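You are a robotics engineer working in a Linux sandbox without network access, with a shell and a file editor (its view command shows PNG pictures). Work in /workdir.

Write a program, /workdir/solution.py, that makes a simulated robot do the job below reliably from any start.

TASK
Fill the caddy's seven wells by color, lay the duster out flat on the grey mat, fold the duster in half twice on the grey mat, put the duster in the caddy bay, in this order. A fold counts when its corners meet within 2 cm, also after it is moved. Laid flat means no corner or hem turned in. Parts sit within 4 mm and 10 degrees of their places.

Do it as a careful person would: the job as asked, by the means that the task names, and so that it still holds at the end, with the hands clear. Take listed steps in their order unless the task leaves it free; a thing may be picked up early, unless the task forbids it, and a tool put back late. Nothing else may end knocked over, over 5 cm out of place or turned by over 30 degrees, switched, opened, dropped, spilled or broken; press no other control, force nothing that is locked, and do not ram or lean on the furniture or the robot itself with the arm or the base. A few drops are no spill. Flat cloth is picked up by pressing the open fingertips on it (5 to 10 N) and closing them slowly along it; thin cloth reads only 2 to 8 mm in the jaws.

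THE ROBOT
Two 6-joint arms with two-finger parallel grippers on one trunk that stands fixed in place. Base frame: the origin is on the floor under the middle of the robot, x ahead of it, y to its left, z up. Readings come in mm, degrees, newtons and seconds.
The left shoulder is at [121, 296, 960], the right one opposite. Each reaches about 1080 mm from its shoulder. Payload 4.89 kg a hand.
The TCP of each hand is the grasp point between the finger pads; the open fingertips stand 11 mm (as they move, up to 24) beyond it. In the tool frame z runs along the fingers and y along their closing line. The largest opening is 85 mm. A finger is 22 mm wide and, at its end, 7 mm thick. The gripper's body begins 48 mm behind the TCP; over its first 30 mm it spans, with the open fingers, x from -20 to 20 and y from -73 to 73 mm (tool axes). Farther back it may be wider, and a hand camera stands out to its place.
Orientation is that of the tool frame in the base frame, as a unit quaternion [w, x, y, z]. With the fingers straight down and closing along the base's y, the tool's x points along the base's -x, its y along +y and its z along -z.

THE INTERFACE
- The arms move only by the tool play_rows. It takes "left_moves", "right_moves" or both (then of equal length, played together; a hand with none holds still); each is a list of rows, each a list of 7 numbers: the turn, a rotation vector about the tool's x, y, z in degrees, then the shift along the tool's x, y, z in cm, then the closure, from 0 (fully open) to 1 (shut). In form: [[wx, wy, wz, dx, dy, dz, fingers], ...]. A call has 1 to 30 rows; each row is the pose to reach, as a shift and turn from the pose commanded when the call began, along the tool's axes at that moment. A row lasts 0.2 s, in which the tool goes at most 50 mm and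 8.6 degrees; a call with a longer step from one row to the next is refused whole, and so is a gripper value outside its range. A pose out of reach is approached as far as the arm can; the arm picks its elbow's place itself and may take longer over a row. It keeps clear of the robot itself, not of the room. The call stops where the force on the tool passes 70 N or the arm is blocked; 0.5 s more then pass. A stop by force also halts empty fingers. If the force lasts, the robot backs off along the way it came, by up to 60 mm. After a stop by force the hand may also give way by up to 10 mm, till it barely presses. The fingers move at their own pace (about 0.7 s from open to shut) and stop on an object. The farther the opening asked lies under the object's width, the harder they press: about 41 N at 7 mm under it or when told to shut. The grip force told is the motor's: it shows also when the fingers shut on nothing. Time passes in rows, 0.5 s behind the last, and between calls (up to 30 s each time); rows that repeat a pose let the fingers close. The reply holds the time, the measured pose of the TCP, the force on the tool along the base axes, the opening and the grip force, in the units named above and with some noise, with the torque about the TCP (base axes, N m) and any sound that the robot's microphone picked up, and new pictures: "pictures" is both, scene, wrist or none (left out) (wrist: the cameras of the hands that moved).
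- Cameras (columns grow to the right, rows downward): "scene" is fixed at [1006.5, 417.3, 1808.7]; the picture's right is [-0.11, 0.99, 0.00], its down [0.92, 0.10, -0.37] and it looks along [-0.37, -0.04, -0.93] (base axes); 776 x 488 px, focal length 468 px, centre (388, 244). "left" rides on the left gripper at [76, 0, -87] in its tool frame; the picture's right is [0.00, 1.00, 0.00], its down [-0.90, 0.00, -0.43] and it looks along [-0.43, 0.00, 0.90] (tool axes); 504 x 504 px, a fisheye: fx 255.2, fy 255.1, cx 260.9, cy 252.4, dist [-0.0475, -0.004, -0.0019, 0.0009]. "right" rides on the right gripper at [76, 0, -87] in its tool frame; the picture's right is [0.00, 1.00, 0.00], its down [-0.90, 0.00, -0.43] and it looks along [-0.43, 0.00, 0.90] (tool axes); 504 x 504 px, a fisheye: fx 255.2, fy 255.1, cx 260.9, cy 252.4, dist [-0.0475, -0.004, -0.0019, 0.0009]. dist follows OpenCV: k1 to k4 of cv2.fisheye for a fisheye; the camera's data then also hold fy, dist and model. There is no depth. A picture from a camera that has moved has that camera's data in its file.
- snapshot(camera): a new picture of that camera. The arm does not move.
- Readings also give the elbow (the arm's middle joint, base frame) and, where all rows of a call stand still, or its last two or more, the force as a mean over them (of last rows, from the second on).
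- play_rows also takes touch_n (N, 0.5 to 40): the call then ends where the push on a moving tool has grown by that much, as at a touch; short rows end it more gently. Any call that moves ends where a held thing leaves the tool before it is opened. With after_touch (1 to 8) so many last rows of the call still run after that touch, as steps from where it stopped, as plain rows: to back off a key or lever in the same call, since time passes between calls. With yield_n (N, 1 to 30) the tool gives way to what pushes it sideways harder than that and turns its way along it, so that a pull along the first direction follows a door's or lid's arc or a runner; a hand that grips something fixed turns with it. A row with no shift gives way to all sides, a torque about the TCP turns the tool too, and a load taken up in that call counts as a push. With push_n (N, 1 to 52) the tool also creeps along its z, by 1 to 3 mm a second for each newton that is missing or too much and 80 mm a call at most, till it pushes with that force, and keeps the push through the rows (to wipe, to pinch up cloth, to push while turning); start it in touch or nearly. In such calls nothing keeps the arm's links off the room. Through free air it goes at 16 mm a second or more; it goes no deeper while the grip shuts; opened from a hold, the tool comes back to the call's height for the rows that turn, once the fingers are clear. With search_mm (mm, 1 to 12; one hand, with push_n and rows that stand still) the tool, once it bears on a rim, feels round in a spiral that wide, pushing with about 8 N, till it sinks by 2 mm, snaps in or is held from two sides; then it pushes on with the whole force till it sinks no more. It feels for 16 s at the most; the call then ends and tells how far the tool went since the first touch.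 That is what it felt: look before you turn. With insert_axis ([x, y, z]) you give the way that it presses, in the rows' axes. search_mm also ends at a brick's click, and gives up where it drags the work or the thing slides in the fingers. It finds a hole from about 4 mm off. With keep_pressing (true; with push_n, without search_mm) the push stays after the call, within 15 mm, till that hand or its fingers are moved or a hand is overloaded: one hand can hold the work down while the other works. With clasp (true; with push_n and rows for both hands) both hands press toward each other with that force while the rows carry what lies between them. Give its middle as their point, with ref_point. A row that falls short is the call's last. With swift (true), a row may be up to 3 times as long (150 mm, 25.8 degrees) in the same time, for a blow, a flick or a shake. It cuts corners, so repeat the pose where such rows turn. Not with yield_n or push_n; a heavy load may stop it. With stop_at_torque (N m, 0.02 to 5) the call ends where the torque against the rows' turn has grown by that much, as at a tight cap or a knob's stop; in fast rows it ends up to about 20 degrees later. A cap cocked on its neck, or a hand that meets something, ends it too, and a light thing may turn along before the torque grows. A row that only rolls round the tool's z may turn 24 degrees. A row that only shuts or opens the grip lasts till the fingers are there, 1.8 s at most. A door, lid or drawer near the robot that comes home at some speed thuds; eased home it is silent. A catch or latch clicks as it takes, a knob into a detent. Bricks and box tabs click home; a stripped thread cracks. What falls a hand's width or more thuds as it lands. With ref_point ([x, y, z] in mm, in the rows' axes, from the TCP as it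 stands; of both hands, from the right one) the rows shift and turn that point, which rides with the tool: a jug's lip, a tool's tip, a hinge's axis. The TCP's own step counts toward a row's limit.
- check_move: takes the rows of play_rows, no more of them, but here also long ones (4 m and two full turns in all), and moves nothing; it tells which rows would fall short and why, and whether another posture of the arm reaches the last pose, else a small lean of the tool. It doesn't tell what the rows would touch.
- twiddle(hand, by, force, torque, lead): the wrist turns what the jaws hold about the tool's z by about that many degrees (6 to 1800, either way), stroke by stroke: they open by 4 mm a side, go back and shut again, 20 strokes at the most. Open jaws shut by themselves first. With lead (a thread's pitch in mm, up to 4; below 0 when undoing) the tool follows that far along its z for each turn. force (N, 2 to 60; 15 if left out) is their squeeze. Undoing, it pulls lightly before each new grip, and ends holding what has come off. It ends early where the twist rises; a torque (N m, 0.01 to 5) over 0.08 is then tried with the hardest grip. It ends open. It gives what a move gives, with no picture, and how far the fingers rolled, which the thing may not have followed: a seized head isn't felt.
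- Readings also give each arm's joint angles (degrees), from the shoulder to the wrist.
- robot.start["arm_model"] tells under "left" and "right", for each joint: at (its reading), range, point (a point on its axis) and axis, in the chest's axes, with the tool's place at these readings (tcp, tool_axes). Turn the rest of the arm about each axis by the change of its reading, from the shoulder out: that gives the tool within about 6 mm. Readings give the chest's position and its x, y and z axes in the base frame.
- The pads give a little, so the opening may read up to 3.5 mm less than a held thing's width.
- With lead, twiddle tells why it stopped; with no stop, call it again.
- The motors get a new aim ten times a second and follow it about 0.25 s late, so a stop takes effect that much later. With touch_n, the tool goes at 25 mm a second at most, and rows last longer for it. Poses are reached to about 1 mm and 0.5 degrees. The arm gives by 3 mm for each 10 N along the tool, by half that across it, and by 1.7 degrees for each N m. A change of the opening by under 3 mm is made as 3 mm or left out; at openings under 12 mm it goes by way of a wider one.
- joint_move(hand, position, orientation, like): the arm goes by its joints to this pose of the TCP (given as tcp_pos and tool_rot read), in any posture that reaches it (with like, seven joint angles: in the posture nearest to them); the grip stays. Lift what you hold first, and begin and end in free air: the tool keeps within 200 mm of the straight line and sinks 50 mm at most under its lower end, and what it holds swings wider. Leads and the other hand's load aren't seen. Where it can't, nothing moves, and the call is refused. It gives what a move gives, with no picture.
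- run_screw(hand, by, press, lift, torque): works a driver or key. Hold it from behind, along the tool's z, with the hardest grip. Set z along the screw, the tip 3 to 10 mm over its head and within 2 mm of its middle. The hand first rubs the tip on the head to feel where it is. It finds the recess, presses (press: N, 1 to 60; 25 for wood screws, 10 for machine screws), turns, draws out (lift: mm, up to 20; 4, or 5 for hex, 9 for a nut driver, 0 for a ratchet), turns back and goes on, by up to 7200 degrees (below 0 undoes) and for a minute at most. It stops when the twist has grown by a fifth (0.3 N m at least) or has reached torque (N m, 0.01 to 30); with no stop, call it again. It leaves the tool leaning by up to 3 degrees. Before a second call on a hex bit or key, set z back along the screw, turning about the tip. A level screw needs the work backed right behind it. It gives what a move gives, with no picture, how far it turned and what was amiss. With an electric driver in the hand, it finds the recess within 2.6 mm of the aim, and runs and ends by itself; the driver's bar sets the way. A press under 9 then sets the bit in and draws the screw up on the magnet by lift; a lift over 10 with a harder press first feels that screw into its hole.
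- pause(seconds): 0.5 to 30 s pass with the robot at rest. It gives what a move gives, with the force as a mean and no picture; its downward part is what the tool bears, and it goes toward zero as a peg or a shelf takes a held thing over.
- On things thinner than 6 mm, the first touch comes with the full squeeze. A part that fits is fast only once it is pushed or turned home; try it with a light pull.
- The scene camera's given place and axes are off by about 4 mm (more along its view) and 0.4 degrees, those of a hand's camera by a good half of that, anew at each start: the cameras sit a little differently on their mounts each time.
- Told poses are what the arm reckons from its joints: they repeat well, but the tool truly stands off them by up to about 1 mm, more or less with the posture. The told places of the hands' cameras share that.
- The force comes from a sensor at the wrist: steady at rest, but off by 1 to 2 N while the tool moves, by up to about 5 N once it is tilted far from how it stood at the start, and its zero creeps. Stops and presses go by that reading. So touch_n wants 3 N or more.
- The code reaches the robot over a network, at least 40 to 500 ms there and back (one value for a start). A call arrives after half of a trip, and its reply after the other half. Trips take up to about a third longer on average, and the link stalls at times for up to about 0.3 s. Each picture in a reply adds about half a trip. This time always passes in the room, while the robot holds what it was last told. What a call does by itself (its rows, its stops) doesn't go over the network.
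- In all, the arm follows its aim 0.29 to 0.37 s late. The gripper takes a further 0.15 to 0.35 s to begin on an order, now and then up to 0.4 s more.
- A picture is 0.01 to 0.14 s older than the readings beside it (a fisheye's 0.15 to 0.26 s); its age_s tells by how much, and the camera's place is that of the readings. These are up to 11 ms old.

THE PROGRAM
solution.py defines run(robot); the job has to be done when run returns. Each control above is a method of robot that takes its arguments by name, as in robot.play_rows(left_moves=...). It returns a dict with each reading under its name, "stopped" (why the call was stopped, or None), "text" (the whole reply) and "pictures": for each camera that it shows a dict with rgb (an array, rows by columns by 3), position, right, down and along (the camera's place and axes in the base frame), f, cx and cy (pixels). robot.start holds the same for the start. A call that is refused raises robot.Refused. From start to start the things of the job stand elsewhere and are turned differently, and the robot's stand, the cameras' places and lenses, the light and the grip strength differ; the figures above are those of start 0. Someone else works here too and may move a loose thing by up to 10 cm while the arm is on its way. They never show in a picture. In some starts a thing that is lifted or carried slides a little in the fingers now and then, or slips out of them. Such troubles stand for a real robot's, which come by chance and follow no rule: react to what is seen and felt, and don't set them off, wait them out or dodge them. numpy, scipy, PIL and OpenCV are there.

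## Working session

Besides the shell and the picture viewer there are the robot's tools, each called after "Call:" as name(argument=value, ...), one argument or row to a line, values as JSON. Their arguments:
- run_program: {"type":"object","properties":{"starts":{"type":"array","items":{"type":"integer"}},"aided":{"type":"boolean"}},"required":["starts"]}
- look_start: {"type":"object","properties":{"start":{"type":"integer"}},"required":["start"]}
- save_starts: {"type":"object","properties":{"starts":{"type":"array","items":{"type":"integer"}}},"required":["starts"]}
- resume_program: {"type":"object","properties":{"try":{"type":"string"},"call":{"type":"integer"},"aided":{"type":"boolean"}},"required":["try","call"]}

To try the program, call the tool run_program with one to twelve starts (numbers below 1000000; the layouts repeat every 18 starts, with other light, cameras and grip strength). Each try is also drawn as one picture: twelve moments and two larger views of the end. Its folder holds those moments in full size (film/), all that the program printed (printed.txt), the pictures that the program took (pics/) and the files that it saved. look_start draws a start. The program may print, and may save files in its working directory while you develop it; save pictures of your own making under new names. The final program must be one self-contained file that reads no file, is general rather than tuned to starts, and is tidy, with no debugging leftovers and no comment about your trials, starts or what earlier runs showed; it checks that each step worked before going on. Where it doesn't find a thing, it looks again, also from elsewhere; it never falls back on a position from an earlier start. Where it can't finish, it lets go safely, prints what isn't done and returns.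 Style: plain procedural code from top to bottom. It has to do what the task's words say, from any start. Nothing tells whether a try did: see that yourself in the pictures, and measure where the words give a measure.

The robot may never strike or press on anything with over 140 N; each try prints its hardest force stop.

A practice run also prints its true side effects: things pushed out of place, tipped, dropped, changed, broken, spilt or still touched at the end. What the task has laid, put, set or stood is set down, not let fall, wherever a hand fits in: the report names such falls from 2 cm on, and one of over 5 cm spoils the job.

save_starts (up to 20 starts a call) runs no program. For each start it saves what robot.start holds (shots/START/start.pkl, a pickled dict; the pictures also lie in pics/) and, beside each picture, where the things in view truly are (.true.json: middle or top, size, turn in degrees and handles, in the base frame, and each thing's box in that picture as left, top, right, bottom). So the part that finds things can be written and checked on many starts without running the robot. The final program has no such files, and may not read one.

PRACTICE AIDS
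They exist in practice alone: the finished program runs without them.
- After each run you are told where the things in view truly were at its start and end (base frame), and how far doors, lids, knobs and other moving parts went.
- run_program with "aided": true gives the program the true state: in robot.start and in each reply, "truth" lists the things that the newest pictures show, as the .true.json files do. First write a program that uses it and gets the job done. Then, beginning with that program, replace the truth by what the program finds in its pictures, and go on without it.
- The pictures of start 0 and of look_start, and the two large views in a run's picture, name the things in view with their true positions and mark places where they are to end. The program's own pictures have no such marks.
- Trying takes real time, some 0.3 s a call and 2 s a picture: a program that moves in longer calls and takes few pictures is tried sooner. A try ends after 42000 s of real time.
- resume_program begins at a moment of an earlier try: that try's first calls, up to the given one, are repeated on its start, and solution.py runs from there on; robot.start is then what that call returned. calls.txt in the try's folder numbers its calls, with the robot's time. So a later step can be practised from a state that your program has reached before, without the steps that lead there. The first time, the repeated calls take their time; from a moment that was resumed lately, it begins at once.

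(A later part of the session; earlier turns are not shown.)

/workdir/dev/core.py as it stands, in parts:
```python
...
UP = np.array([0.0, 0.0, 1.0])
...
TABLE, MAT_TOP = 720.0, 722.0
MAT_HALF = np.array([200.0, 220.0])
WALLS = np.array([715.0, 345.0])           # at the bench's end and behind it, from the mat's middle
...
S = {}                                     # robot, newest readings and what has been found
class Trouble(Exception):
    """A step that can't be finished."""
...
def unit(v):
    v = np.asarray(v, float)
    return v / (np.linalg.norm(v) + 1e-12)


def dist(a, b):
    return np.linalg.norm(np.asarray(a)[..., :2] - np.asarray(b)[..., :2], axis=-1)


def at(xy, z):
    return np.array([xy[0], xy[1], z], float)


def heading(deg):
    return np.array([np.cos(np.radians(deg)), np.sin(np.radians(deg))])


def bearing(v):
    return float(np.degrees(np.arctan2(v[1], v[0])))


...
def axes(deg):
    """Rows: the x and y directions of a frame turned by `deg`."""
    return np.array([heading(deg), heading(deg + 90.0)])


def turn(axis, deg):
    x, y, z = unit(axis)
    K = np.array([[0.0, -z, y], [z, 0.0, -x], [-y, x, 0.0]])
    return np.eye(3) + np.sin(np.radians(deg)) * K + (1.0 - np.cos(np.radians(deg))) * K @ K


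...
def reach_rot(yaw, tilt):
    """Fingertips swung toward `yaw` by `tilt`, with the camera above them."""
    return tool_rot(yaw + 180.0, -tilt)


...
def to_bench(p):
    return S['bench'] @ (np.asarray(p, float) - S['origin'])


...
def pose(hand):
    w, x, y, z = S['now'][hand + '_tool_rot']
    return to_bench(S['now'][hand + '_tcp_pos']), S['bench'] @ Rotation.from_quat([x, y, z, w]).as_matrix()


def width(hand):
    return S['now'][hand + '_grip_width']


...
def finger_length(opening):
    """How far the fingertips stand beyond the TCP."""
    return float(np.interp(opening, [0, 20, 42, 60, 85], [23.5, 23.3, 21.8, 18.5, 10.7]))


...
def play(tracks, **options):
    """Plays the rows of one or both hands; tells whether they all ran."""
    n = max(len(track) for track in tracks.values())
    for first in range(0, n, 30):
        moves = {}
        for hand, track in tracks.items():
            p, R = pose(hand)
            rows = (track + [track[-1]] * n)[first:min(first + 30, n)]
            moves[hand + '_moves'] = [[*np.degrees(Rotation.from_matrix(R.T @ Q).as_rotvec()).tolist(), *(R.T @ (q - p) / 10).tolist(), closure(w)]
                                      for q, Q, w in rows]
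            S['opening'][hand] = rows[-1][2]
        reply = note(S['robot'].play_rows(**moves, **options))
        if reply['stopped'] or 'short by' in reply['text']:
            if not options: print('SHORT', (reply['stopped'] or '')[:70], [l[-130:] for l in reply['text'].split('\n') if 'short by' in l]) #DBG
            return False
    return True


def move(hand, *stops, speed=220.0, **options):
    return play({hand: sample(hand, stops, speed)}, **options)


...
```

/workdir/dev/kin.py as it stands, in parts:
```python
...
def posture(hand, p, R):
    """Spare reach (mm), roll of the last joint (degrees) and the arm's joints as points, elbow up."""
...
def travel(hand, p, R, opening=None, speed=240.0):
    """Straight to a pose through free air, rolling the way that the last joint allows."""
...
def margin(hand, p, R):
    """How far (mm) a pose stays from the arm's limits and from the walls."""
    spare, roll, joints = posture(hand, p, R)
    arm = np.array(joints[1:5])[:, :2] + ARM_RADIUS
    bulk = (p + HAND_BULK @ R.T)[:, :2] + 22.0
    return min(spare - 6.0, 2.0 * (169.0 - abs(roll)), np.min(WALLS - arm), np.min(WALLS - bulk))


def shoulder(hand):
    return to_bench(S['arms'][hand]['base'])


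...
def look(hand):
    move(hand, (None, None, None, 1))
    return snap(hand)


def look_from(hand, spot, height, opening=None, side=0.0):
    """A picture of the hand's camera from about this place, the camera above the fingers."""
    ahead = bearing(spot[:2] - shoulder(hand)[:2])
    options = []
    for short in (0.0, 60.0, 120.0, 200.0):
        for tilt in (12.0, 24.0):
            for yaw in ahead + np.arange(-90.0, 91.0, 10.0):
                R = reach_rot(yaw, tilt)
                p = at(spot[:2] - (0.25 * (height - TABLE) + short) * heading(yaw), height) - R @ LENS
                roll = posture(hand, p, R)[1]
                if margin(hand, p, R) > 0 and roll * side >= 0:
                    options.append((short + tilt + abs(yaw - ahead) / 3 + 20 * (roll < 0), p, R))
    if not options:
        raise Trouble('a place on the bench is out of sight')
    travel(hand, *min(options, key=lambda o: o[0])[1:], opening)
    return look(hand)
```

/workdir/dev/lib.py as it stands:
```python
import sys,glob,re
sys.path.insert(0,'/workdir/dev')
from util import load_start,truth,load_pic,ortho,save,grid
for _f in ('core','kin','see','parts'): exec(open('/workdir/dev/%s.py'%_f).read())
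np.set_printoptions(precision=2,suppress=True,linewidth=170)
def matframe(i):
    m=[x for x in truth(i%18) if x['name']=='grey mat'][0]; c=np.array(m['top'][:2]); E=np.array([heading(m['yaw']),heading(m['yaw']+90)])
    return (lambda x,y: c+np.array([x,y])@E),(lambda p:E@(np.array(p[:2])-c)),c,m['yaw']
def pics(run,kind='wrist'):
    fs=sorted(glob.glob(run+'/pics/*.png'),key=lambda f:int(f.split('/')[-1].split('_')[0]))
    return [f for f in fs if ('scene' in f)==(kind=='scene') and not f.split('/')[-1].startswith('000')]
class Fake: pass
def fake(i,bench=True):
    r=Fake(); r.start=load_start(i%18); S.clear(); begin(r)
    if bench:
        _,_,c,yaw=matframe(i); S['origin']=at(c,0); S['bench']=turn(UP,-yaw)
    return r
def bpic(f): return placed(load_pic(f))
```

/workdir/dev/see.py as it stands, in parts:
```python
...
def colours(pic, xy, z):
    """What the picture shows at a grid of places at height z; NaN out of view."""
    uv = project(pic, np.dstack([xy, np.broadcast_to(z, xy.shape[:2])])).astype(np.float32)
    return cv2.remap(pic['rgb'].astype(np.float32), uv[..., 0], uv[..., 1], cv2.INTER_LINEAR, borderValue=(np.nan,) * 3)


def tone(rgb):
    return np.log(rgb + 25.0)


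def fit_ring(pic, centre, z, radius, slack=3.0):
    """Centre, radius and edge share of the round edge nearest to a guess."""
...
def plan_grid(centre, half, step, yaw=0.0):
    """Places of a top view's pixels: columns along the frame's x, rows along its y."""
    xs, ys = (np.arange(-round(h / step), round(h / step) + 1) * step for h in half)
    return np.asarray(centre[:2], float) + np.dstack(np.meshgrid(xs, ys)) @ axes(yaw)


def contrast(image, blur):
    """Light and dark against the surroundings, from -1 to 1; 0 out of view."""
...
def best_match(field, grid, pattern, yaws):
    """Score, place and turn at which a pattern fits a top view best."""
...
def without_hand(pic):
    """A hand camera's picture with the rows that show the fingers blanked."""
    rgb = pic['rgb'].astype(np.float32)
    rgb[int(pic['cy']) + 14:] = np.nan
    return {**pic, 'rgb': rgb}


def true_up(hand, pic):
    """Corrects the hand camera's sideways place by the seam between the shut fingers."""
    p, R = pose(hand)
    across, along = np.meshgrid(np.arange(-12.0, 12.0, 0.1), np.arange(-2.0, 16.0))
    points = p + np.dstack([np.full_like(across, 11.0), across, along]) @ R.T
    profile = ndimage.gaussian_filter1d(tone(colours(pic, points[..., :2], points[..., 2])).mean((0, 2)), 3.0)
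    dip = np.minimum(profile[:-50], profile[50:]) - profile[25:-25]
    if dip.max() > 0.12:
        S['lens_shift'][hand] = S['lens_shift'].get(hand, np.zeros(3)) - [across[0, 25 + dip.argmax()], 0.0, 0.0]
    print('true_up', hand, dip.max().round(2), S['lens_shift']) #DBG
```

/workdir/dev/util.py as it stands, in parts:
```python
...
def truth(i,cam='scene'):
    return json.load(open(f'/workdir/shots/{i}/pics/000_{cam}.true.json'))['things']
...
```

View /workdir/my/a.png

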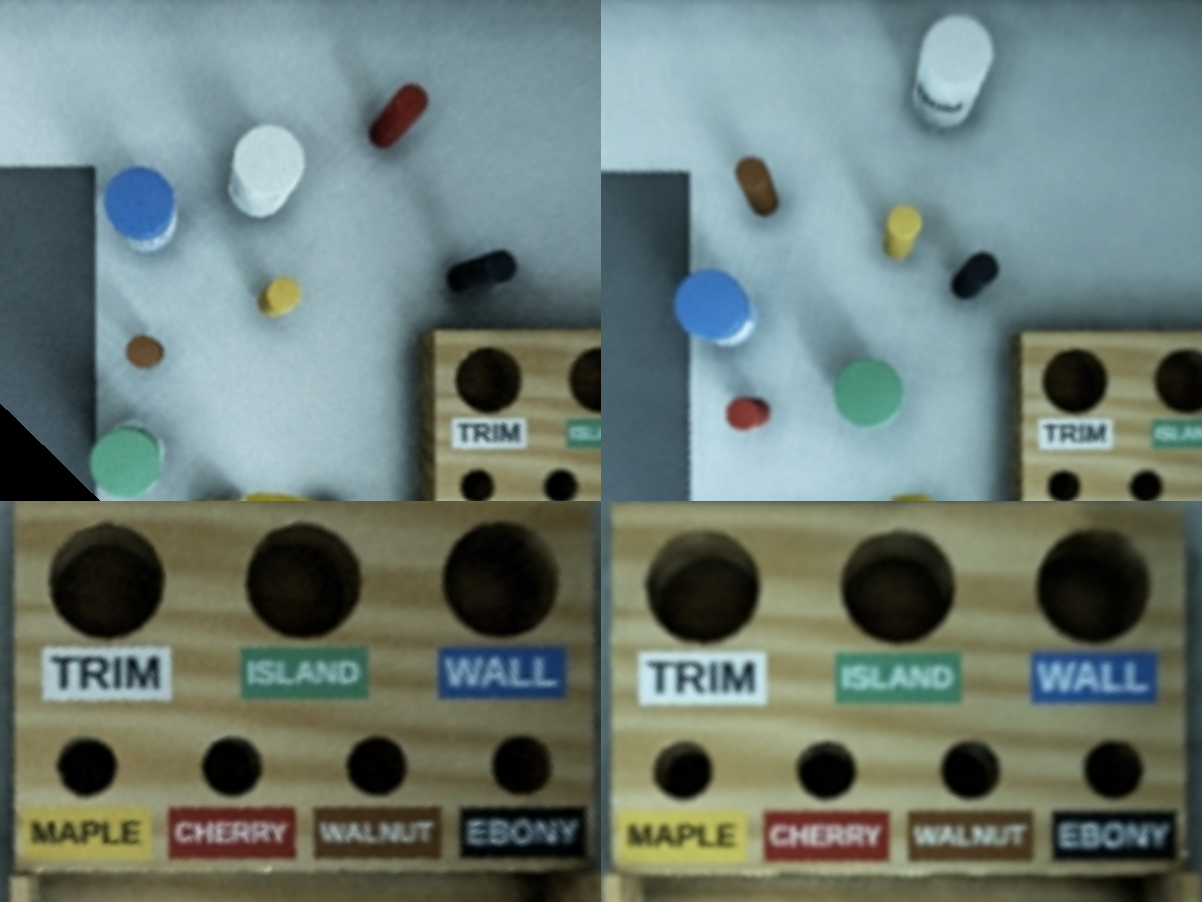

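```bash
cd /workdir/dev; cat > parts.py <<'E'


# ---------------------------------------------------------------- the caddy

POT, STICK = 19.5, 9.5                     # radii
PART_HEIGHT = {POT: 52.0, STICK: 50.0}
DECK, RIM, WELL_FLOOR = 740.0, 745.0, 726.0
WELLS = [(POT, np.array([x, 41.0])) for x in (-68.0, 0.0, 68.0)] + [(STICK, np.array([x, -23.0])) for x in (-75.0, -25.0, 25.0, 75.0)]
LABEL_GAP = {POT: 32.3, STICK: 23.0}       # from a well toward the bay
DECK_HALF = np.array([99.0, 68.0])
BAY = np.array([0.0, -154.0])              # places on the caddy are told from the middle of its deck
LIFT = 64.0                                # carries a part over the others


def on_caddy(spot):
    centre, yaw = S['caddy']
    return centre + spot @ axes(yaw)


def over_caddy(places, spare=0.0):
    centre, yaw = S['caddy']
    local = (places - centre) @ axes(yaw).T
    return (abs(local[..., 0]) < DECK_HALF[0] + spare) & (local[..., 1] < DECK_HALF[1] + spare) & (local[..., 1] > BAY[1] - DECK_HALF[0] - spare)


def near_wells(spare):
    grid = plan_grid((0, 0), DECK_HALF, 2.5)
    return np.any([dist(grid, spot) < radius + spare for radius, spot in WELLS], axis=0)


def find_caddy(pic, centre, half):
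    """Score, middle and turn of the deck: by its empty wells at first, later by its labels and grain."""
    grid = plan_grid(centre, half, 2.5)
    pattern = S.get('deck', contrast(np.where(near_wells(0.5), 25.0, 120.0)[..., None], 5.0))
    field = contrast(colours(pic, grid, DECK), 5.0)
    yaw = best_match(field, grid, pattern, np.arange(0, 360, 5))[2]
    return best_match(field, grid, pattern, yaw + np.arange(-4, 5))


def sight_caddy(hand):
    """Finds the caddy with the hand's camera, looking round its last known place."""
    for shift in [(0.0, 0.0), (-60.0, 0.0), (0.0, 80.0), (0.0, -80.0), (-160.0, 0.0)]:
        spot = S['caddy'][0] + shift
        pic = look_from(hand, spot, 1000.0)
        score, centre, yaw = find_caddy(without_hand(pic), spot, (240.0, 240.0))
        log('sight_caddy', round(score, 2), centre, yaw) #DBG
        if score > 0.4:
            S['caddy'] = centre, yaw
            if dist(centre, spot) < 75.0:
                return pic
    raise Trouble('the caddy is not to be seen')


def read_caddy(hand):
    """Measures the empty deck and reads the colour of each well's label."""
    for attempt in range(3):
        pic = sight_caddy(hand)
        rings = [fit_ring(pic, on_caddy(spot), DECK, radius + 0.5, 4.0) for radius, spot in WELLS]
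        good = [(ring[0], spot) for ring, (_, spot) in zip(rings, WELLS) if ring[2] > 0.65]
        if len(good) >= 5:
            break
        S['caddy'] = S['caddy'][0] + 30.0 * heading(120.0 * attempt), S['caddy'][1]
    else:
        raise Trouble('the wells are not to be made out')
    seen, drawn = (np.array([complex(*g[k]) for g in good]) for k in (0, 1))
    scale, shift = np.polyfit(drawn, seen, 1)
    z = S['deck_z'] = pic['position'][2] - (pic['position'][2] - DECK) / abs(scale)
    S['caddy'] = centre, yaw = np.array([shift.real, shift.imag]), np.degrees(np.angle(scale))
    S['deck'] = contrast(colours(pic, plan_grid(centre, DECK_HALF, 2.5, yaw), DECK), 5.0) * ~near_wells(7.0)
    borders = plan_grid((0, 0), (18.0, 6.5), 0.5)[[0, 1, -2, -1]]
    S['labels'] = [tone(np.nanmedian(colours(pic, on_caddy(spot - [0.0, LABEL_GAP[radius]] + borders), DECK), axis=(0, 1))) for radius, spot in WELLS]
    log('read_caddy', len(good), centre, round(yaw, 2), round(S['deck_z'], 1), (np.exp(S['labels']) - 25).round().tolist()) #DBG


def matches(colour, k, allowance):
    """Whether a colour is that of well k rather than of another well of its size."""
    gaps = [colour_gap(colour, label) if well[0] == WELLS[k][0] else np.inf for well, label in zip(WELLS, S['labels'])]
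    log('  colour', k, np.round(gaps, 2)) #DBG
    return gaps[k] <= min(gaps) + allowance and gaps[k] < 0.6


def top_colour(pic, xy, z, radius):
    return tone(np.nanmedian(colours(pic, plan_grid(xy, (radius / 2, radius / 2), 1.0), z), axis=(0, 1)))


def unfilled_wells(hand):
    pic = sight_caddy(hand)
    return {k for k, (radius, spot) in enumerate(WELLS)
            if not matches(top_colour(pic, on_caddy(spot), WELL_FLOOR + PART_HEIGHT[radius], radius), k, 0.15)}


# ---------------------------------------------------------------- finding the parts

def outline(pic, centre, axis, radius):
    """Points just inside and just outside a part's outline, as the camera casts it on the level of its middle."""
    side = unit(np.cross(axis, [0.3, 0.5, 0.8]))
    ring = radius * heading(np.arange(0.0, 360.0, 15.0)).T @ [side, np.cross(axis, side)]
    rays = centre - pic['position'] + np.concatenate([ring + axis * PART_HEIGHT[radius] / 2, ring - axis * PART_HEIGHT[radius] / 2])
    cast = rays[:, :2] / rays[:, 2:] * (centre - pic['position'])[2] + (pic['position'] - centre)[:2]
    hull = cv2.convexHull(np.float32(cast))[:, 0]
    hull = np.vstack([hull, hull[:1]])
    run = np.r_[0.0, np.cumsum(dist(hull[1:], hull[:-1]))]
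    points = np.column_stack([np.interp(np.arange(32) / 32 * run[-1], run, c) for c in hull.T])
    outward = (np.roll(points, -1, 0) - np.roll(points, 1, 0))[:, ::-1] * [1.0, -1.0]
    outward /= np.linalg.norm(outward, axis=1, keepdims=True)
    return np.concatenate([points - 3.0 * outward, points + 2.2 * outward, 0.4 * points[::2]])


def outline_fit(pic, spots, z, axis, radius):
    """How well a part's outline fits at each of some close places, and the colour inside it."""
    seen = tone(colours(pic, spots[:, None] + outline(pic, at(spots.mean(0), z), axis, radius), z))
    own = np.median(np.nan_to_num(np.concatenate([seen[:, :32:2], seen[:, 64:]], 1)), 1)
    gaps = colour_gap(seen, own[:, None])
    step = (gaps[:, 32:64] - gaps[:, :32]) / (0.1 + 0.4 * np.median(np.nan_to_num(gaps[:, 32:64]), 1, keepdims=True))
    return np.tanh(np.nan_to_num(step)).mean(1), own


def find_parts(pic, centre, half, radius, lying):
    """Likely parts of one size in a stretch of the bench: fit, place, colour and the bearing of a lying one."""
    z = TABLE + (radius if lying else PART_HEIGHT[radius] / 2)
    axis = lambda yaw: at(heading(yaw), 0.0) if lying else UP
    found = []
    for tile in plan_grid(centre, half, 39.0).reshape(-1, 2):
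        spots = plan_grid(tile, (18.0, 18.0), 3.0).reshape(-1, 2)
        for yaw in range(0, 180, 15) if lying else [0]:
            fit, own = outline_fit(pic, spots, z, axis(yaw), radius)
            found.append((fit.max(), spots[fit.argmax()], yaw))
    parts = []
    for rough, spot, yaw in sorted(found, key=lambda f: -f[0]):
        if rough > 0.3 and (spot < WALLS - radius + 8.0).all() and all(dist(spot, part[1]) > 1.5 * radius for part in parts):
            spots = plan_grid(spot, (4.0, 4.0), 1.0).reshape(-1, 2)
            fits = [(*outline_fit(pic, spots, z, axis(a), radius), a) for a in (yaw + np.arange(-10, 11, 2.5) if lying else [0])]
            fit, own, yaw = max(fits, key=lambda f: f[0].max())
            parts.append((float(fit.max()), spots[fit.argmax()], own[fit.argmax()], yaw))
    return parts


def place_parts(pic, spot, wanted, fallen, duds):
    """The likeliest place of each wanted part in a picture of the bench; fallen ones too, if asked."""
    taken = [on_caddy(well) for k, (_, well) in enumerate(WELLS) if k not in wanted]
    seen = []
    for radius in {WELLS[k][0] for k in wanted}:
        parts = [part for part in find_parts(pic, spot, (280.0, 240.0), radius, False) if not over_caddy(part[1])]
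        parts += [part for part in find_parts(pic, spot, (240.0, 200.0), radius, True) if all(dist(part[1], t) > 22.0 for t in taken)] if fallen else []
        seen += [(radius, fit - 0.25 * over_caddy(xy), xy, own) for fit, xy, own, _ in parts]
    cost = np.array([[1.5 * colour_gap(own, S['labels'][k]) - fit if radius == WELLS[k][0] and all(j != k or dist(xy, dud) > 20.0 for j, dud in duds) else 9.0
                      for radius, fit, xy, own in seen] + [0.0] * len(wanted) for k in wanted])
    log('survey', len(seen), [(wanted[i], seen[j][2].round().tolist(), round(seen[j][1], 2), round(cost[i, j], 2), round(np.sort(cost[i])[1], 2)) for i, j in zip(*linear_sum_assignment(cost)) if j < len(seen)]) #DBG
    return {wanted[i]: seen[j][2] for i, j in zip(*linear_sum_assignment(cost)) if j < len(seen)}


def see_part(pic, k, xy):
    """Part k from close above: its place and, if it lies on its side, its bearing. None if it isn't there."""
    radius = WELLS[k][0]
    top = TABLE + PART_HEIGHT[radius]
    spots = plan_grid(xy, (14.0, 14.0), 1.0).reshape(-1, 2)
    middle, size, clear = fit_ring(pic, spots[outline_fit(pic, spots, (TABLE + top) / 2, UP, radius)[0].argmax()], top, radius - 0.4, 2.5)
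    log(' close', middle, round(size, 1), round(clear, 2)) #DBG
    if clear > 0.62 and abs(size - radius + 0.4) < 1.3:
        return (middle, None) if matches(top_colour(pic, middle, top, radius), k, 0.05) else None
    for fit, middle, own, yaw in sorted(find_parts(pic, xy, (20.0, 20.0), radius, True), key=lambda part: -part[0])[:2]:
        log(' lying', round(fit, 2), middle, yaw) #DBG
        if fit > 0.42 and matches(own, k, 0.1):
            return middle, yaw
    return None


# ---------------------------------------------------------------- handling the parts

def holding_pose(xy, top, R):
    """The TCP's place where the pads hold an upright part just under its top."""
    return at(xy, top - 8.0) - 10.0 * R[:, 2]


def finger_room(xy, yaw, half_width, others):
    """Least gap between the opened fingers at a part and its neighbours."""
    gap = 99.0
    for spot, size in others:
        along, across = axes(yaw) @ (spot - xy)
        gap = min(gap, np.hypot(along - np.clip(along, -24.0, 12.0), max(abs(abs(across) - half_width - 13.0) - 5.0, 0.0)) - size)
    return gap


def grip_cost(free, gap):
    return max(0.0, 20.0 - free) + 100 * (free < 0) + 3 * max(0.0, 8.0 - gap) + 50 * (gap < 1)


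def plan_carry(hand, k, xy, others, tilts=(35.0, 27.0, 43.0), sides=(True, False)):
    """Headings of the tool at the part and at its well, and the tilt that it keeps between them."""
    radius, well = WELLS[k][0], on_caddy(WELLS[k][1])
    plans = []
    for tilt in tilts:
        best = {}
        for at_well, spot in enumerate((xy, well)):
            for yaw in np.arange(0.0, 360.0, 6.0):
                R = reach_rot(yaw, tilt)
                p = holding_pose(spot, TABLE + PART_HEIGHT[radius], R)
                roll = posture(hand, p, R)[1]
                free = min(margin(hand, p + shift, R) for shift in (0.0 * UP, LIFT * UP - at_well * at(3 * radius * heading(yaw), 0.0)))
                cost = abs(abs(roll) - 140.0) / 10 + grip_cost(free, 99.0 if at_well else finger_room(xy, yaw, radius, others))
                best[at_well, roll > 0] = min(best.get((at_well, roll > 0), (np.inf, 0.0)), (cost, yaw))
        plans += [(best[0, side][0] + best[1, side][0] + abs(tilt - 35.0) / 2 + 6 * (not side), best[0, side][1], best[1, side][1], tilt) for side in sides]
    log(' plan', k, np.round(min(plans), 1)) #DBG
    return min(plans)[1:]


def holds(hand, size):
    return abs(width(hand) - size) < 5.0


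def set_down(hand, p, R, opening):
    """Lowers what the hand holds till it bears, lets go and rises."""
    move(hand, (at(p, pose(hand)[0][2]), R), (p + 22.0 * UP, R), speed=120.0)
    move(hand, (p - 6.0 * UP, R, None, 8), touch_n=4.0)
    move(hand, (None, None, opening, 4))
    move(hand, (p + LIFT * UP, R), speed=110.0)


def pick_part(hand, radius, xy, R):
    """Grips the standing part under the hand and lifts it over the others."""
    p = holding_pose(xy, TABLE + PART_HEIGHT[radius], R)
    move(hand, (p + 34.0 * UP, R, 2 * radius + 16.0))
    if move(hand, (p, R), touch_n=6.0):
        move(hand, (None, None, 0.0))
        if not holds(hand, 2 * radius):
            move(hand, (None, None, width(hand) + 12.0))
    move(hand, (p + LIFT * UP, R), speed=110.0)
    return S['opening'][hand] == 0.0 and holds(hand, 2 * radius)


def sight_well(hand, k, yaw, R):
    """Brings the held part up to well k and measures the well's middle; None if it isn't where it was."""
    radius, spot = WELLS[k]
    travel(hand, holding_pose(on_caddy(spot) - (10.0 + 2.6 * radius) * heading(yaw), TABLE + PART_HEIGHT[radius], R) + LIFT * UP, R, speed=160.0)
    if not holds(hand, 2 * radius):
        return None
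    well, size, clear = fit_ring(look(hand), on_caddy(spot), S['deck_z'], radius + 0.4, 5.0)
    log(' well', well - on_caddy(spot), round(size, 2), round(clear, 2)) #DBG
    if clear < 0.65 or abs(size - radius - 0.3) > 1.0:
        return None
    S['caddy'] = well - spot @ axes(S['caddy'][1]), S['caddy'][1]
    return well


def seat_part(hand, radius, well, yaw, R):
    """Lowers the held part into a well, trying round the aim where it meets the rim."""
    for shift in [(0.0, 0.0)] + [r * heading(yaw + a) for r in (1.2, 2.4) for a in (0, 180, 60, 240, 120, 300)]:
        p = holding_pose(well + shift, TABLE + PART_HEIGHT[radius], R)
        move(hand, (at(p, pose(hand)[0][2]), R), (at(p, min(pose(hand)[0][2], p[2] + RIM - TABLE + 12.0)), R), (None, None, None, 2), speed=120.0)
        if not holds(hand, 2 * radius):
            return False
        move(hand, (p + 2.0 * UP, R, None, 10), touch_n=4.0)
        foot = pose(hand)[0][2] - p[2] + TABLE
        log(' peck', np.round(shift, 1), round(foot, 1), width(hand)) #DBG
        if foot < RIM - 7.0 and holds(hand, 2 * radius):
            move(hand, (None, None, 2 * radius + 14.0, 3))
            move(hand, (p + LIFT * UP, R), speed=110.0)
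            return True
        move(hand, (pose(hand)[0] + 6.0 * UP, R))
    move(hand, (p + LIFT * UP, R), speed=110.0)
    return False


def lying_pose(xy, level, R, opening):
    """The TCP's place with the lowest corner of the pads just above the bench under a lying part."""
    corner = finger_length(opening) * R[:, 2] - 11.0 * np.clip(2.0 * R[2, 0], -1.0, 1.0) * R[:, 0]
    return at(xy - corner[:2], level + 1.5 - finger_length(opening) * R[2, 2] + 11.0 * abs(R[2, 0]))


def grip_lying(hand, xy, R, size):
    """Feels down to whatever a lying part rests on, grips the part and lifts it; tells the height of the grip."""
    p = lying_pose(xy, TABLE, R, size)
    travel(hand, p + 75.0 * UP, R, size + 14.0)
    move(hand, (p + 50.0 * UP, R))
    move(hand, (p - 8.0 * UP, R, None, 12), touch_n=4.0)
    move(hand, (pose(hand)[0] + 3.0 * UP, R))
    move(hand, (None, None, 0.0))
    move(hand, (pose(hand)[0] + 60.0 * UP, R), speed=100.0)
    return holds(hand, size)


def lid_end(pic, xy, yaw):
    """+1 if a lying pot's lid, which is wider than its body, points along `yaw`, else -1."""
    widths = []
    for end in (1.0, -1.0):
        grid = plan_grid(xy + 20.0 * end * heading(yaw), (2.5, POT + 5.0), 0.25, yaw)
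        profile = np.nan_to_num(np.sqrt(colours(pic, grid, MAT_TOP + POT))).mean(1)
        edge = np.linalg.norm(profile[6:] - profile[:-6], axis=1)
        widths.append(len(edge) - 40 + edge[-40:].argmax() - edge[:40].argmax())
    log(' lid', np.array(widths) / 4) #DBG
    return 1.0 if widths[0] >= widths[1] else -1.0


def stand_up(hand, k, xy, yaw, top_end, others):
    """Takes a fallen part to the mat and stands it up there; tells where to look for it next."""
    radius = WELLS[k][0]
    grips = []
    for offset in (0.0, 90.0, 180.0, 270.0):
        size = PART_HEIGHT[radius] if offset % 180 else 2 * radius
        for tilt in (0.0, 12.0, 24.0, 36.0):
            R = reach_rot(yaw + offset, tilt)
            p = lying_pose(xy, TABLE, R, size)
            cost = grip_cost(min(margin(hand, p, R), margin(hand, p + 75.0 * UP, R)), finger_room(xy, yaw + offset, size / 2, others))
            grips.append((cost + tilt / 4 + size / 8, offset, tilt, size))
    _, offset, tilt, size = min(grips)
    log(' relocate', np.round(min(grips), 1)) #DBG
    if not grip_lying(hand, xy, reach_rot(yaw + offset, tilt), size):
        return xy
    spot = np.clip(shoulder(hand)[:2], -MAT_HALF + 130.0, MAT_HALF - 130.0)
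    across = bearing(spot - shoulder(hand)[:2]) - 100.0
    roll = posture(hand, *pose(hand))[1]
    turns = [(a, reach_rot(a + offset, tilt)) for a in (across, across + 180.0)]
    laid, R = min(turns, key=lambda t: abs(posture(hand, at(spot, 800.0), t[1])[1] - roll) + 999 * (margin(hand, at(spot, 800.0), t[1]) < 0))
    p = lying_pose(spot, MAT_TOP, R, size)
    travel(hand, at(p, max(pose(hand)[0][2], p[2] + 60.0)), R, speed=160.0)
    if not holds(hand, size):
        return pose(hand)[0][:2]
    set_down(hand, p, R, size + 14.0)

    pic = look_from(hand, spot, 900.0, 85.0)
    seen = see_part(pic, k, spot)
    if seen is None or seen[1] is None:
        return spot
    xy, yaw = seen
    top_end = lid_end(pic, xy, yaw) if radius == POT else top_end * np.sign(heading(yaw) @ heading(laid))
    down = yaw + 90.0 + 90.0 * top_end
    R = reach_rot(down, 45.0)
    if not grip_lying(hand, xy - 4.0 * heading(down), R, 2 * radius):
        return xy
    p = pose(hand)[0]
    middle = R.T @ (at(xy, MAT_TOP + radius + 60.0) - p)
    R = reach_rot(down, -45.0)
    move(hand, (at(xy, MAT_TOP + PART_HEIGHT[radius] / 2 + 45.0) - R @ middle, R, None, 14))
    if holds(hand, 2 * radius):
        set_down(hand, at(xy, MAT_TOP + PART_HEIGHT[radius] / 2) - R @ middle, R, 2 * radius + 20.0)
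    return xy


def fill_wells(hand):
    true_up(hand, look_from(hand, S['caddy'][0], 1000.0, 0.0))
    read_caddy(hand)
    wanted, places, duds, lost_at = set(range(len(WELLS))), {}, [], {}
    between = (S['caddy'][0] + [MAT_HALF[0] - 60.0, MAT_HALF[1] + 60.0]) / 2
    spots = [between + shift for shift in [(0, 0), (0, 0), (120, 40), (0, -220), (-200, 0), (160, -220), (-250, -220), (0, 60)] * 2]
    for attempt in range(60):
        if not places:
            wanted = wanted or unfilled_wells(hand)
            if not wanted or not spots:
                break
            spot = spots.pop(0)
            places = place_parts(without_hand(look_from(hand, spot, 1090.0, 0.0)), spot, sorted(wanted), attempt > 0, duds)
            continue
        k = min(places, key=lambda j: dist(places[j], shoulder(hand)) - 999 * (j in lost_at))
        radius, xy = WELLS[k][0], places.pop(k)
        others = [(spot, WELLS[j][0]) for j, spot in places.items()]
        pick_yaw, well_yaw, tilt = plan_carry(hand, k, xy, others)
        R = reach_rot(pick_yaw, tilt)
        travel(hand, holding_pose(xy, TABLE + PART_HEIGHT[radius], R) + LIFT * UP, R, 2 * radius + 36.0)
        seen = see_part(look(hand), k, xy)
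        if seen is None:
            duds.append((k, xy))
            continue
        xy, lying = seen
        if lying is not None:
            places[k] = stand_up(hand, k, xy, lying, np.sign(heading(lying) @ (xy - lost_at.get(k, xy)) + 1e-6), others)
            continue
        dbg_part(xy, R) #DBG
        if pick_part(hand, radius, xy, R) and not dbg_drop(hand, k): #DBG
            for _ in range(3):
                well = sight_well(hand, k, well_yaw, reach_rot(well_yaw, tilt))
                if well is not None or not holds(hand, 2 * radius):
                    break
                sight_caddy(hand)
                well_yaw = plan_carry(hand, k, xy, [], [tilt], [posture(hand, *pose(hand))[1] > 0])[1]
            if well is not None and seat_part(hand, radius, well, well_yaw, reach_rot(well_yaw, tilt)):
                wanted.remove(k)
                continue
            if holds(hand, 2 * radius):
                travel(hand, holding_pose(xy, TABLE + PART_HEIGHT[radius], R) + LIFT * UP, R, speed=160.0)
                set_down(hand, holding_pose(xy, TABLE + PART_HEIGHT[radius], R), R, 2 * radius + 16.0)
        lost_at[k], places, duds = pose(hand)[0][:2], {}, []
        spots.insert(0, lost_at[k])
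        log('LOST', k, lost_at[k], width(hand)); dbg_parts() #DBG
    if wanted:
        raise Trouble('%d of the wells are not filled' % len(wanted))
E
cat >> see.py <<'E'


def colour_gap(a, b):
    """Difference of two tones, in which light and shade count little."""
    d = a - b
    return np.linalg.norm(d - 0.6 * d.mean(-1, keepdims=True), axis=-1)
E
sed -i "s/print('true_up'/log('true_up'/" see.py; sed -i "s/if not options: print('SHORT'/if not options: log('SHORT'/" core.py
sed -i "s/def look_from(hand, spot, height, opening=None, side=0.0)/def look_from(hand, spot, height, opening=None)/; s/if margin(hand, p, R) > 0 and roll \* side >= 0:/if margin(hand, p, R) > 0:/; s/+ 20 \* (roll < 0), p, R))/+ 40 * (roll * side < 0), p, R))/; s/^    options = \[\]$/    side = 1.0 if posture(hand, *pose(hand))[1] > -90.0 else -1.0\n    options = []/" kin.py
cat > dbg.py <<'E'


import time
T0=time.time()
def log(*a):
    with open('log.txt','a') as f: print('%4d'%S['now'].get('clock',0),*a,file=f)
def tr(name):
    return [x for x in S['now'].get('truth') or [] if x['name'] in name]
def dbg_part(xy,R):
    T=[to_bench(x['centre'])[:2] for x in tr(('paint pot','wax stick'))]
    if T:
        d=xy-min(T,key=lambda t:dist(t,xy)); log('  seen-true along,left',(axes(bearing(R[:,2]))@d).round(1))
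def dbg_parts():
    if 'truth' not in S['now']: return
    S['now'].update(truth=S['robot'].snapshot(camera='scene').get('truth'))
    log('  parts',[(int(x['size'][0]),to_bench(x['centre']).round().astype(int).tolist(),x['tilt']) for x in tr(('paint pot','wax stick'))])
DROP=set()
def dbg_drop(hand,k):
    if k not in DROP: return False
    DROP.discard(k); p,R=pose(hand)
    move(hand,(p,turn(heading(40*k+S['now']['clock']*7),14)@R)); move(hand,(None,None,width(hand)+8,1),(None,None,None,4)); move(hand,(p,R,0.0)); return True
np.set_printoptions(precision=2,suppress=True,linewidth=170,legacy='1.25')
E
cat >> lib.py <<'E'
def log(*a): print(*a)
np.set_printoptions(legacy='1.25')
E
cat > /tmp/v7.py <<'E'
exec(open('/workdir/dev/lib.py').read())
import time
for run in sorted(glob.glob('/workdir/runs/019*')+glob.glob('/workdir/runs/020*')):
    i=int(run.split('start')[1]); fake(i); fs=pics(run)
    p=bpic(fs[1]); S['caddy']=find_caddy(p,(500,40),(50,50))[1:]
    sight_caddy=lambda h:p; log=lambda *a:None
    read_caddy(None)
    T=np.array([to_bench(x['centre'])[:2] for x in truth(i%18) if x['name'] in('paint pot','wax stick')])
    L=[]; log=lambda *a:L.append(a)
    f=place_parts(without_hand(bpic(fs[2])),(330,160),list(range(7)),False,[])
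    print(i,[(int(dist(T,np.array(x[1])).min()),x[3],x[4]) for x in L[0][2]])
E
python3 /tmp/v7.py
```

```text
0 [(0, -0.77, -0.34), (7, -0.46, -0.18), (3, -0.52, 0.0), (3, -0.65, -0.27), (2, -0.76, -0.34), (3, -0.76, -0.45), (6, -0.3, 0.0)]
3 [(2, -0.74, -0.44), (3, -0.45, -0.07), (3, -0.35, 0.0), (2, -0.82, -0.05), (4, -0.57, -0.25), (7, -0.63, -0.41), (6, -0.34, 0.0)]
19 [(1, -0.8, -0.37), (3, -0.4, -0.16), (1, -0.51, 0.0), (1, -0.76, -0.1), (0, -0.76, -0.31), (0, -0.75, -0.45), (2, -0.69, 0.0)]
20 [(1, -0.72, -0.41), (2, -0.53, -0.06), (2, -0.51, 0.0), (0, -0.69, -0.25), (1, -0.81, -0.45), (2, -0.78, -0.45), (3, -0.54, 0.0)]
22 [(3, -0.7, -0.34), (2, -0.23, -0.1), (2, -0.12, 0.0), (2, -0.79, -0.35), (1, -0.71, -0.33), (2, -0.5, -0.5), (1, -0.54, 0.0)]
23 [(5, -0.71, -0.48), (6, -0.24, -0.13), (3, -0.44, 0.0), (5, -0.65, -0.22), (5, -0.88, -0.47), (3, -0.69, -0.43), (4, -0.53, -0.01)]
25 [(5, -0.68, -0.34), (6, -0.62, -0.02), (9, -0.18, -0.01), (4, -0.74, -0.11), (3, -0.62, -0.32), (4, -0.74, -0.43), (7, -0.57, 0.0)]
26 [(5, -0.71, -0.37), (4, -0.51, -0.15), (5, -0.4, 0.0), (1, -0.51, -0.1), (4, -0.59, -0.31), (7, -0.73, -0.34), (6, -0.23, 0.0)]
28 [(4, -0.72, -0.32), (6, -0.27, -0.05), (2, -0.26, 0.0), (1, -0.75, -0.09), (1, -0.51, -0.04), (3, -0.37, -0.34), (4, -0.5, 0.0)]
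33 [(2, -0.78, -0.4), (3, -0.52, -0.01), (5, -0.4, 0.0), (2, -0.75, -0.22), (4, -0.72, -0.24), (2, -0.66, -0.47), (4, -0.38, -0.28)]
```

```bash
cd /workdir; ls; ls dev dev/old; cat dev/mk.sh; cat dev/core.py
```

```text
__pycache__
dev
my
pics
runs
shots
solution.py
start0
dev:
aid.py
core.py
dbg.py
e1.py
e2.py
e3.py
kin.py
last.py
lib.py
mk.sh
old
parts.py
pv.py
see.py
show.py
util.py
wr.py

dev/old:
aid.py
core.py
e1.py
e2.py
e3.py
kin.py
see.py
cd /workdir/dev; cat core.py kin.py see.py parts.py "$@" > ../solution.py; python3 -m py_compile ../solution.py
import cv2
import numpy as np
from scipy import ndimage
from scipy.optimize import least_squares, linear_sum_assignment
from scipy.spatial.transform import Rotation

HANDS = ('left', 'right')
UP = np.array([0.0, 0.0, 1.0])
LENS = np.array([76.0, 0.0, -87.0])        # hand camera, tool frame
TABLE, MAT_TOP = 720.0, 722.0
MAT_HALF = np.array([200.0, 220.0])
WALLS = np.array([715.0, 345.0])           # at the bench's end and behind it, from the mat's middle
ARM_RADIUS = 65.0
HAND_BULK = np.array([[85.0, 0.0, -92.0], [0.0, 62.0, -58.0], [0.0, -62.0, -58.0]])

S = {}                                     # robot, newest readings and what has been found


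class Trouble(Exception):
    """A step that can't be finished."""


# ---------------------------------------------------------------- geometry

def unit(v):
    v = np.asarray(v, float)
    return v / (np.linalg.norm(v) + 1e-12)


def dist(a, b):
    return np.linalg.norm(np.asarray(a)[..., :2] - np.asarray(b)[..., :2], axis=-1)


def at(xy, z):
    return np.array([xy[0], xy[1], z], float)


def heading(deg):
    return np.array([np.cos(np.radians(deg)), np.sin(np.radians(deg))])


def bearing(v):
    return float(np.degrees(np.arctan2(v[1], v[0])))


def wrap(deg):
    return (deg + 180.0) % 360.0 - 180.0


def axes(deg):
    """Rows: the x and y directions of a frame turned by `deg`."""
    return np.array([heading(deg), heading(deg + 90.0)])


def turn(axis, deg):
    x, y, z = unit(axis)
    K = np.array([[0.0, -z, y], [z, 0.0, -x], [-y, x, 0.0]])
    return np.eye(3) + np.sin(np.radians(deg)) * K + (1.0 - np.cos(np.radians(deg))) * K @ K


def tool_rot(yaw, tilt=0.0):
    """Fingers down, camera behind them as seen along `yaw`, fingertips swung forward by `tilt`."""
    return turn(UP, yaw) @ turn([0, 1, 0], 180.0 - tilt)


def reach_rot(yaw, tilt):
    """Fingertips swung toward `yaw` by `tilt`, with the camera above them."""
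    return tool_rot(yaw + 180.0, -tilt)


# ---------------------------------------------------------------- readings and moves, in the bench's frame

def to_bench(p):
    return S['bench'] @ (np.asarray(p, float) - S['origin'])


def note(reply):
    S['now'].update({k: v for k, v in reply.items() if k != 'pictures'})
    return reply


def pose(hand):
    w, x, y, z = S['now'][hand + '_tool_rot']
    return to_bench(S['now'][hand + '_tcp_pos']), S['bench'] @ Rotation.from_quat([x, y, z, w]).as_matrix()


def width(hand):
    return S['now'][hand + '_grip_width']


def force(hand):
    return S['bench'] @ S['now'][hand + '_force']


def closure(opening):
    return float(np.clip(1.0 - opening / 85.0, 0.0, 1.0))


def finger_length(opening):
    """How far the fingertips stand beyond the TCP."""
    return float(np.interp(opening, [0, 20, 42, 60, 85], [23.5, 23.3, 21.8, 18.5, 10.7]))


def sample(hand, stops, speed):
    """Poses and openings, one for each row, along straight legs through `stops` (place, rotation, opening, rows)."""
    p, R = pose(hand)
    w = S['opening'][hand]
    rows = []
    for stop in stops:
        q, Q, v, n = (old if new is None else new for old, new in zip((p, R, w, 1), (*stop, None, None, None)))
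        spin = Rotation.from_matrix(R.T @ Q).as_rotvec()
        n = int(np.ceil(max(n, np.linalg.norm(q - p) / (0.2 * speed), np.degrees(np.linalg.norm(spin)) / 8.0)))
        rows += [(p + t * (q - p), R @ Rotation.from_rotvec(t * spin).as_matrix(), w + t * (v - w)) for t in np.arange(1, n + 1) / n]
        p, R, w = q, Q, v
    return rows


def play(tracks, **options):
    """Plays the rows of one or both hands; tells whether they all ran."""
    n = max(len(track) for track in tracks.values())
    for first in range(0, n, 30):
        moves = {}
        for hand, track in tracks.items():
            p, R = pose(hand)
            rows = (track + [track[-1]] * n)[first:min(first + 30, n)]
            moves[hand + '_moves'] = [[*np.degrees(Rotation.from_matrix(R.T @ Q).as_rotvec()).tolist(), *(R.T @ (q - p) / 10).tolist(), closure(w)]
                                      for q, Q, w in rows]
            S['opening'][hand] = rows[-1][2]
        reply = note(S['robot'].play_rows(**moves, **options))
        if reply['stopped'] or 'short by' in reply['text']:
            if not options: log('SHORT', (reply['stopped'] or '')[:70], [l[-130:] for l in reply['text'].split('\n') if 'short by' in l]) #DBG
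            return False
    return True


def move(hand, *stops, speed=220.0, **options):
    return play({hand: sample(hand, stops, speed)}, **options)


def placed(pic):
    """A picture with its camera's place and axes in the bench's frame."""
    return {**pic, 'position': to_bench(pic['position']), **{k: S['bench'] @ pic[k] for k in ('right', 'down', 'along')}}


def snap(camera):
    pic = placed(note(S['robot'].snapshot(camera=camera))['pictures'][camera])
    pic['position'] = pic['position'] + S['lens_shift'].get(camera, np.zeros(3)) @ [pic['right'], pic['down'], pic['along']]
    return pic


def begin(robot):
    S.update(robot=robot, now=dict(robot.start), origin=np.zeros(3), bench=np.eye(3), lens_shift={}, arms=read_arms(robot.start))
    S['opening'] = {hand: width(hand) for hand in HANDS}
```

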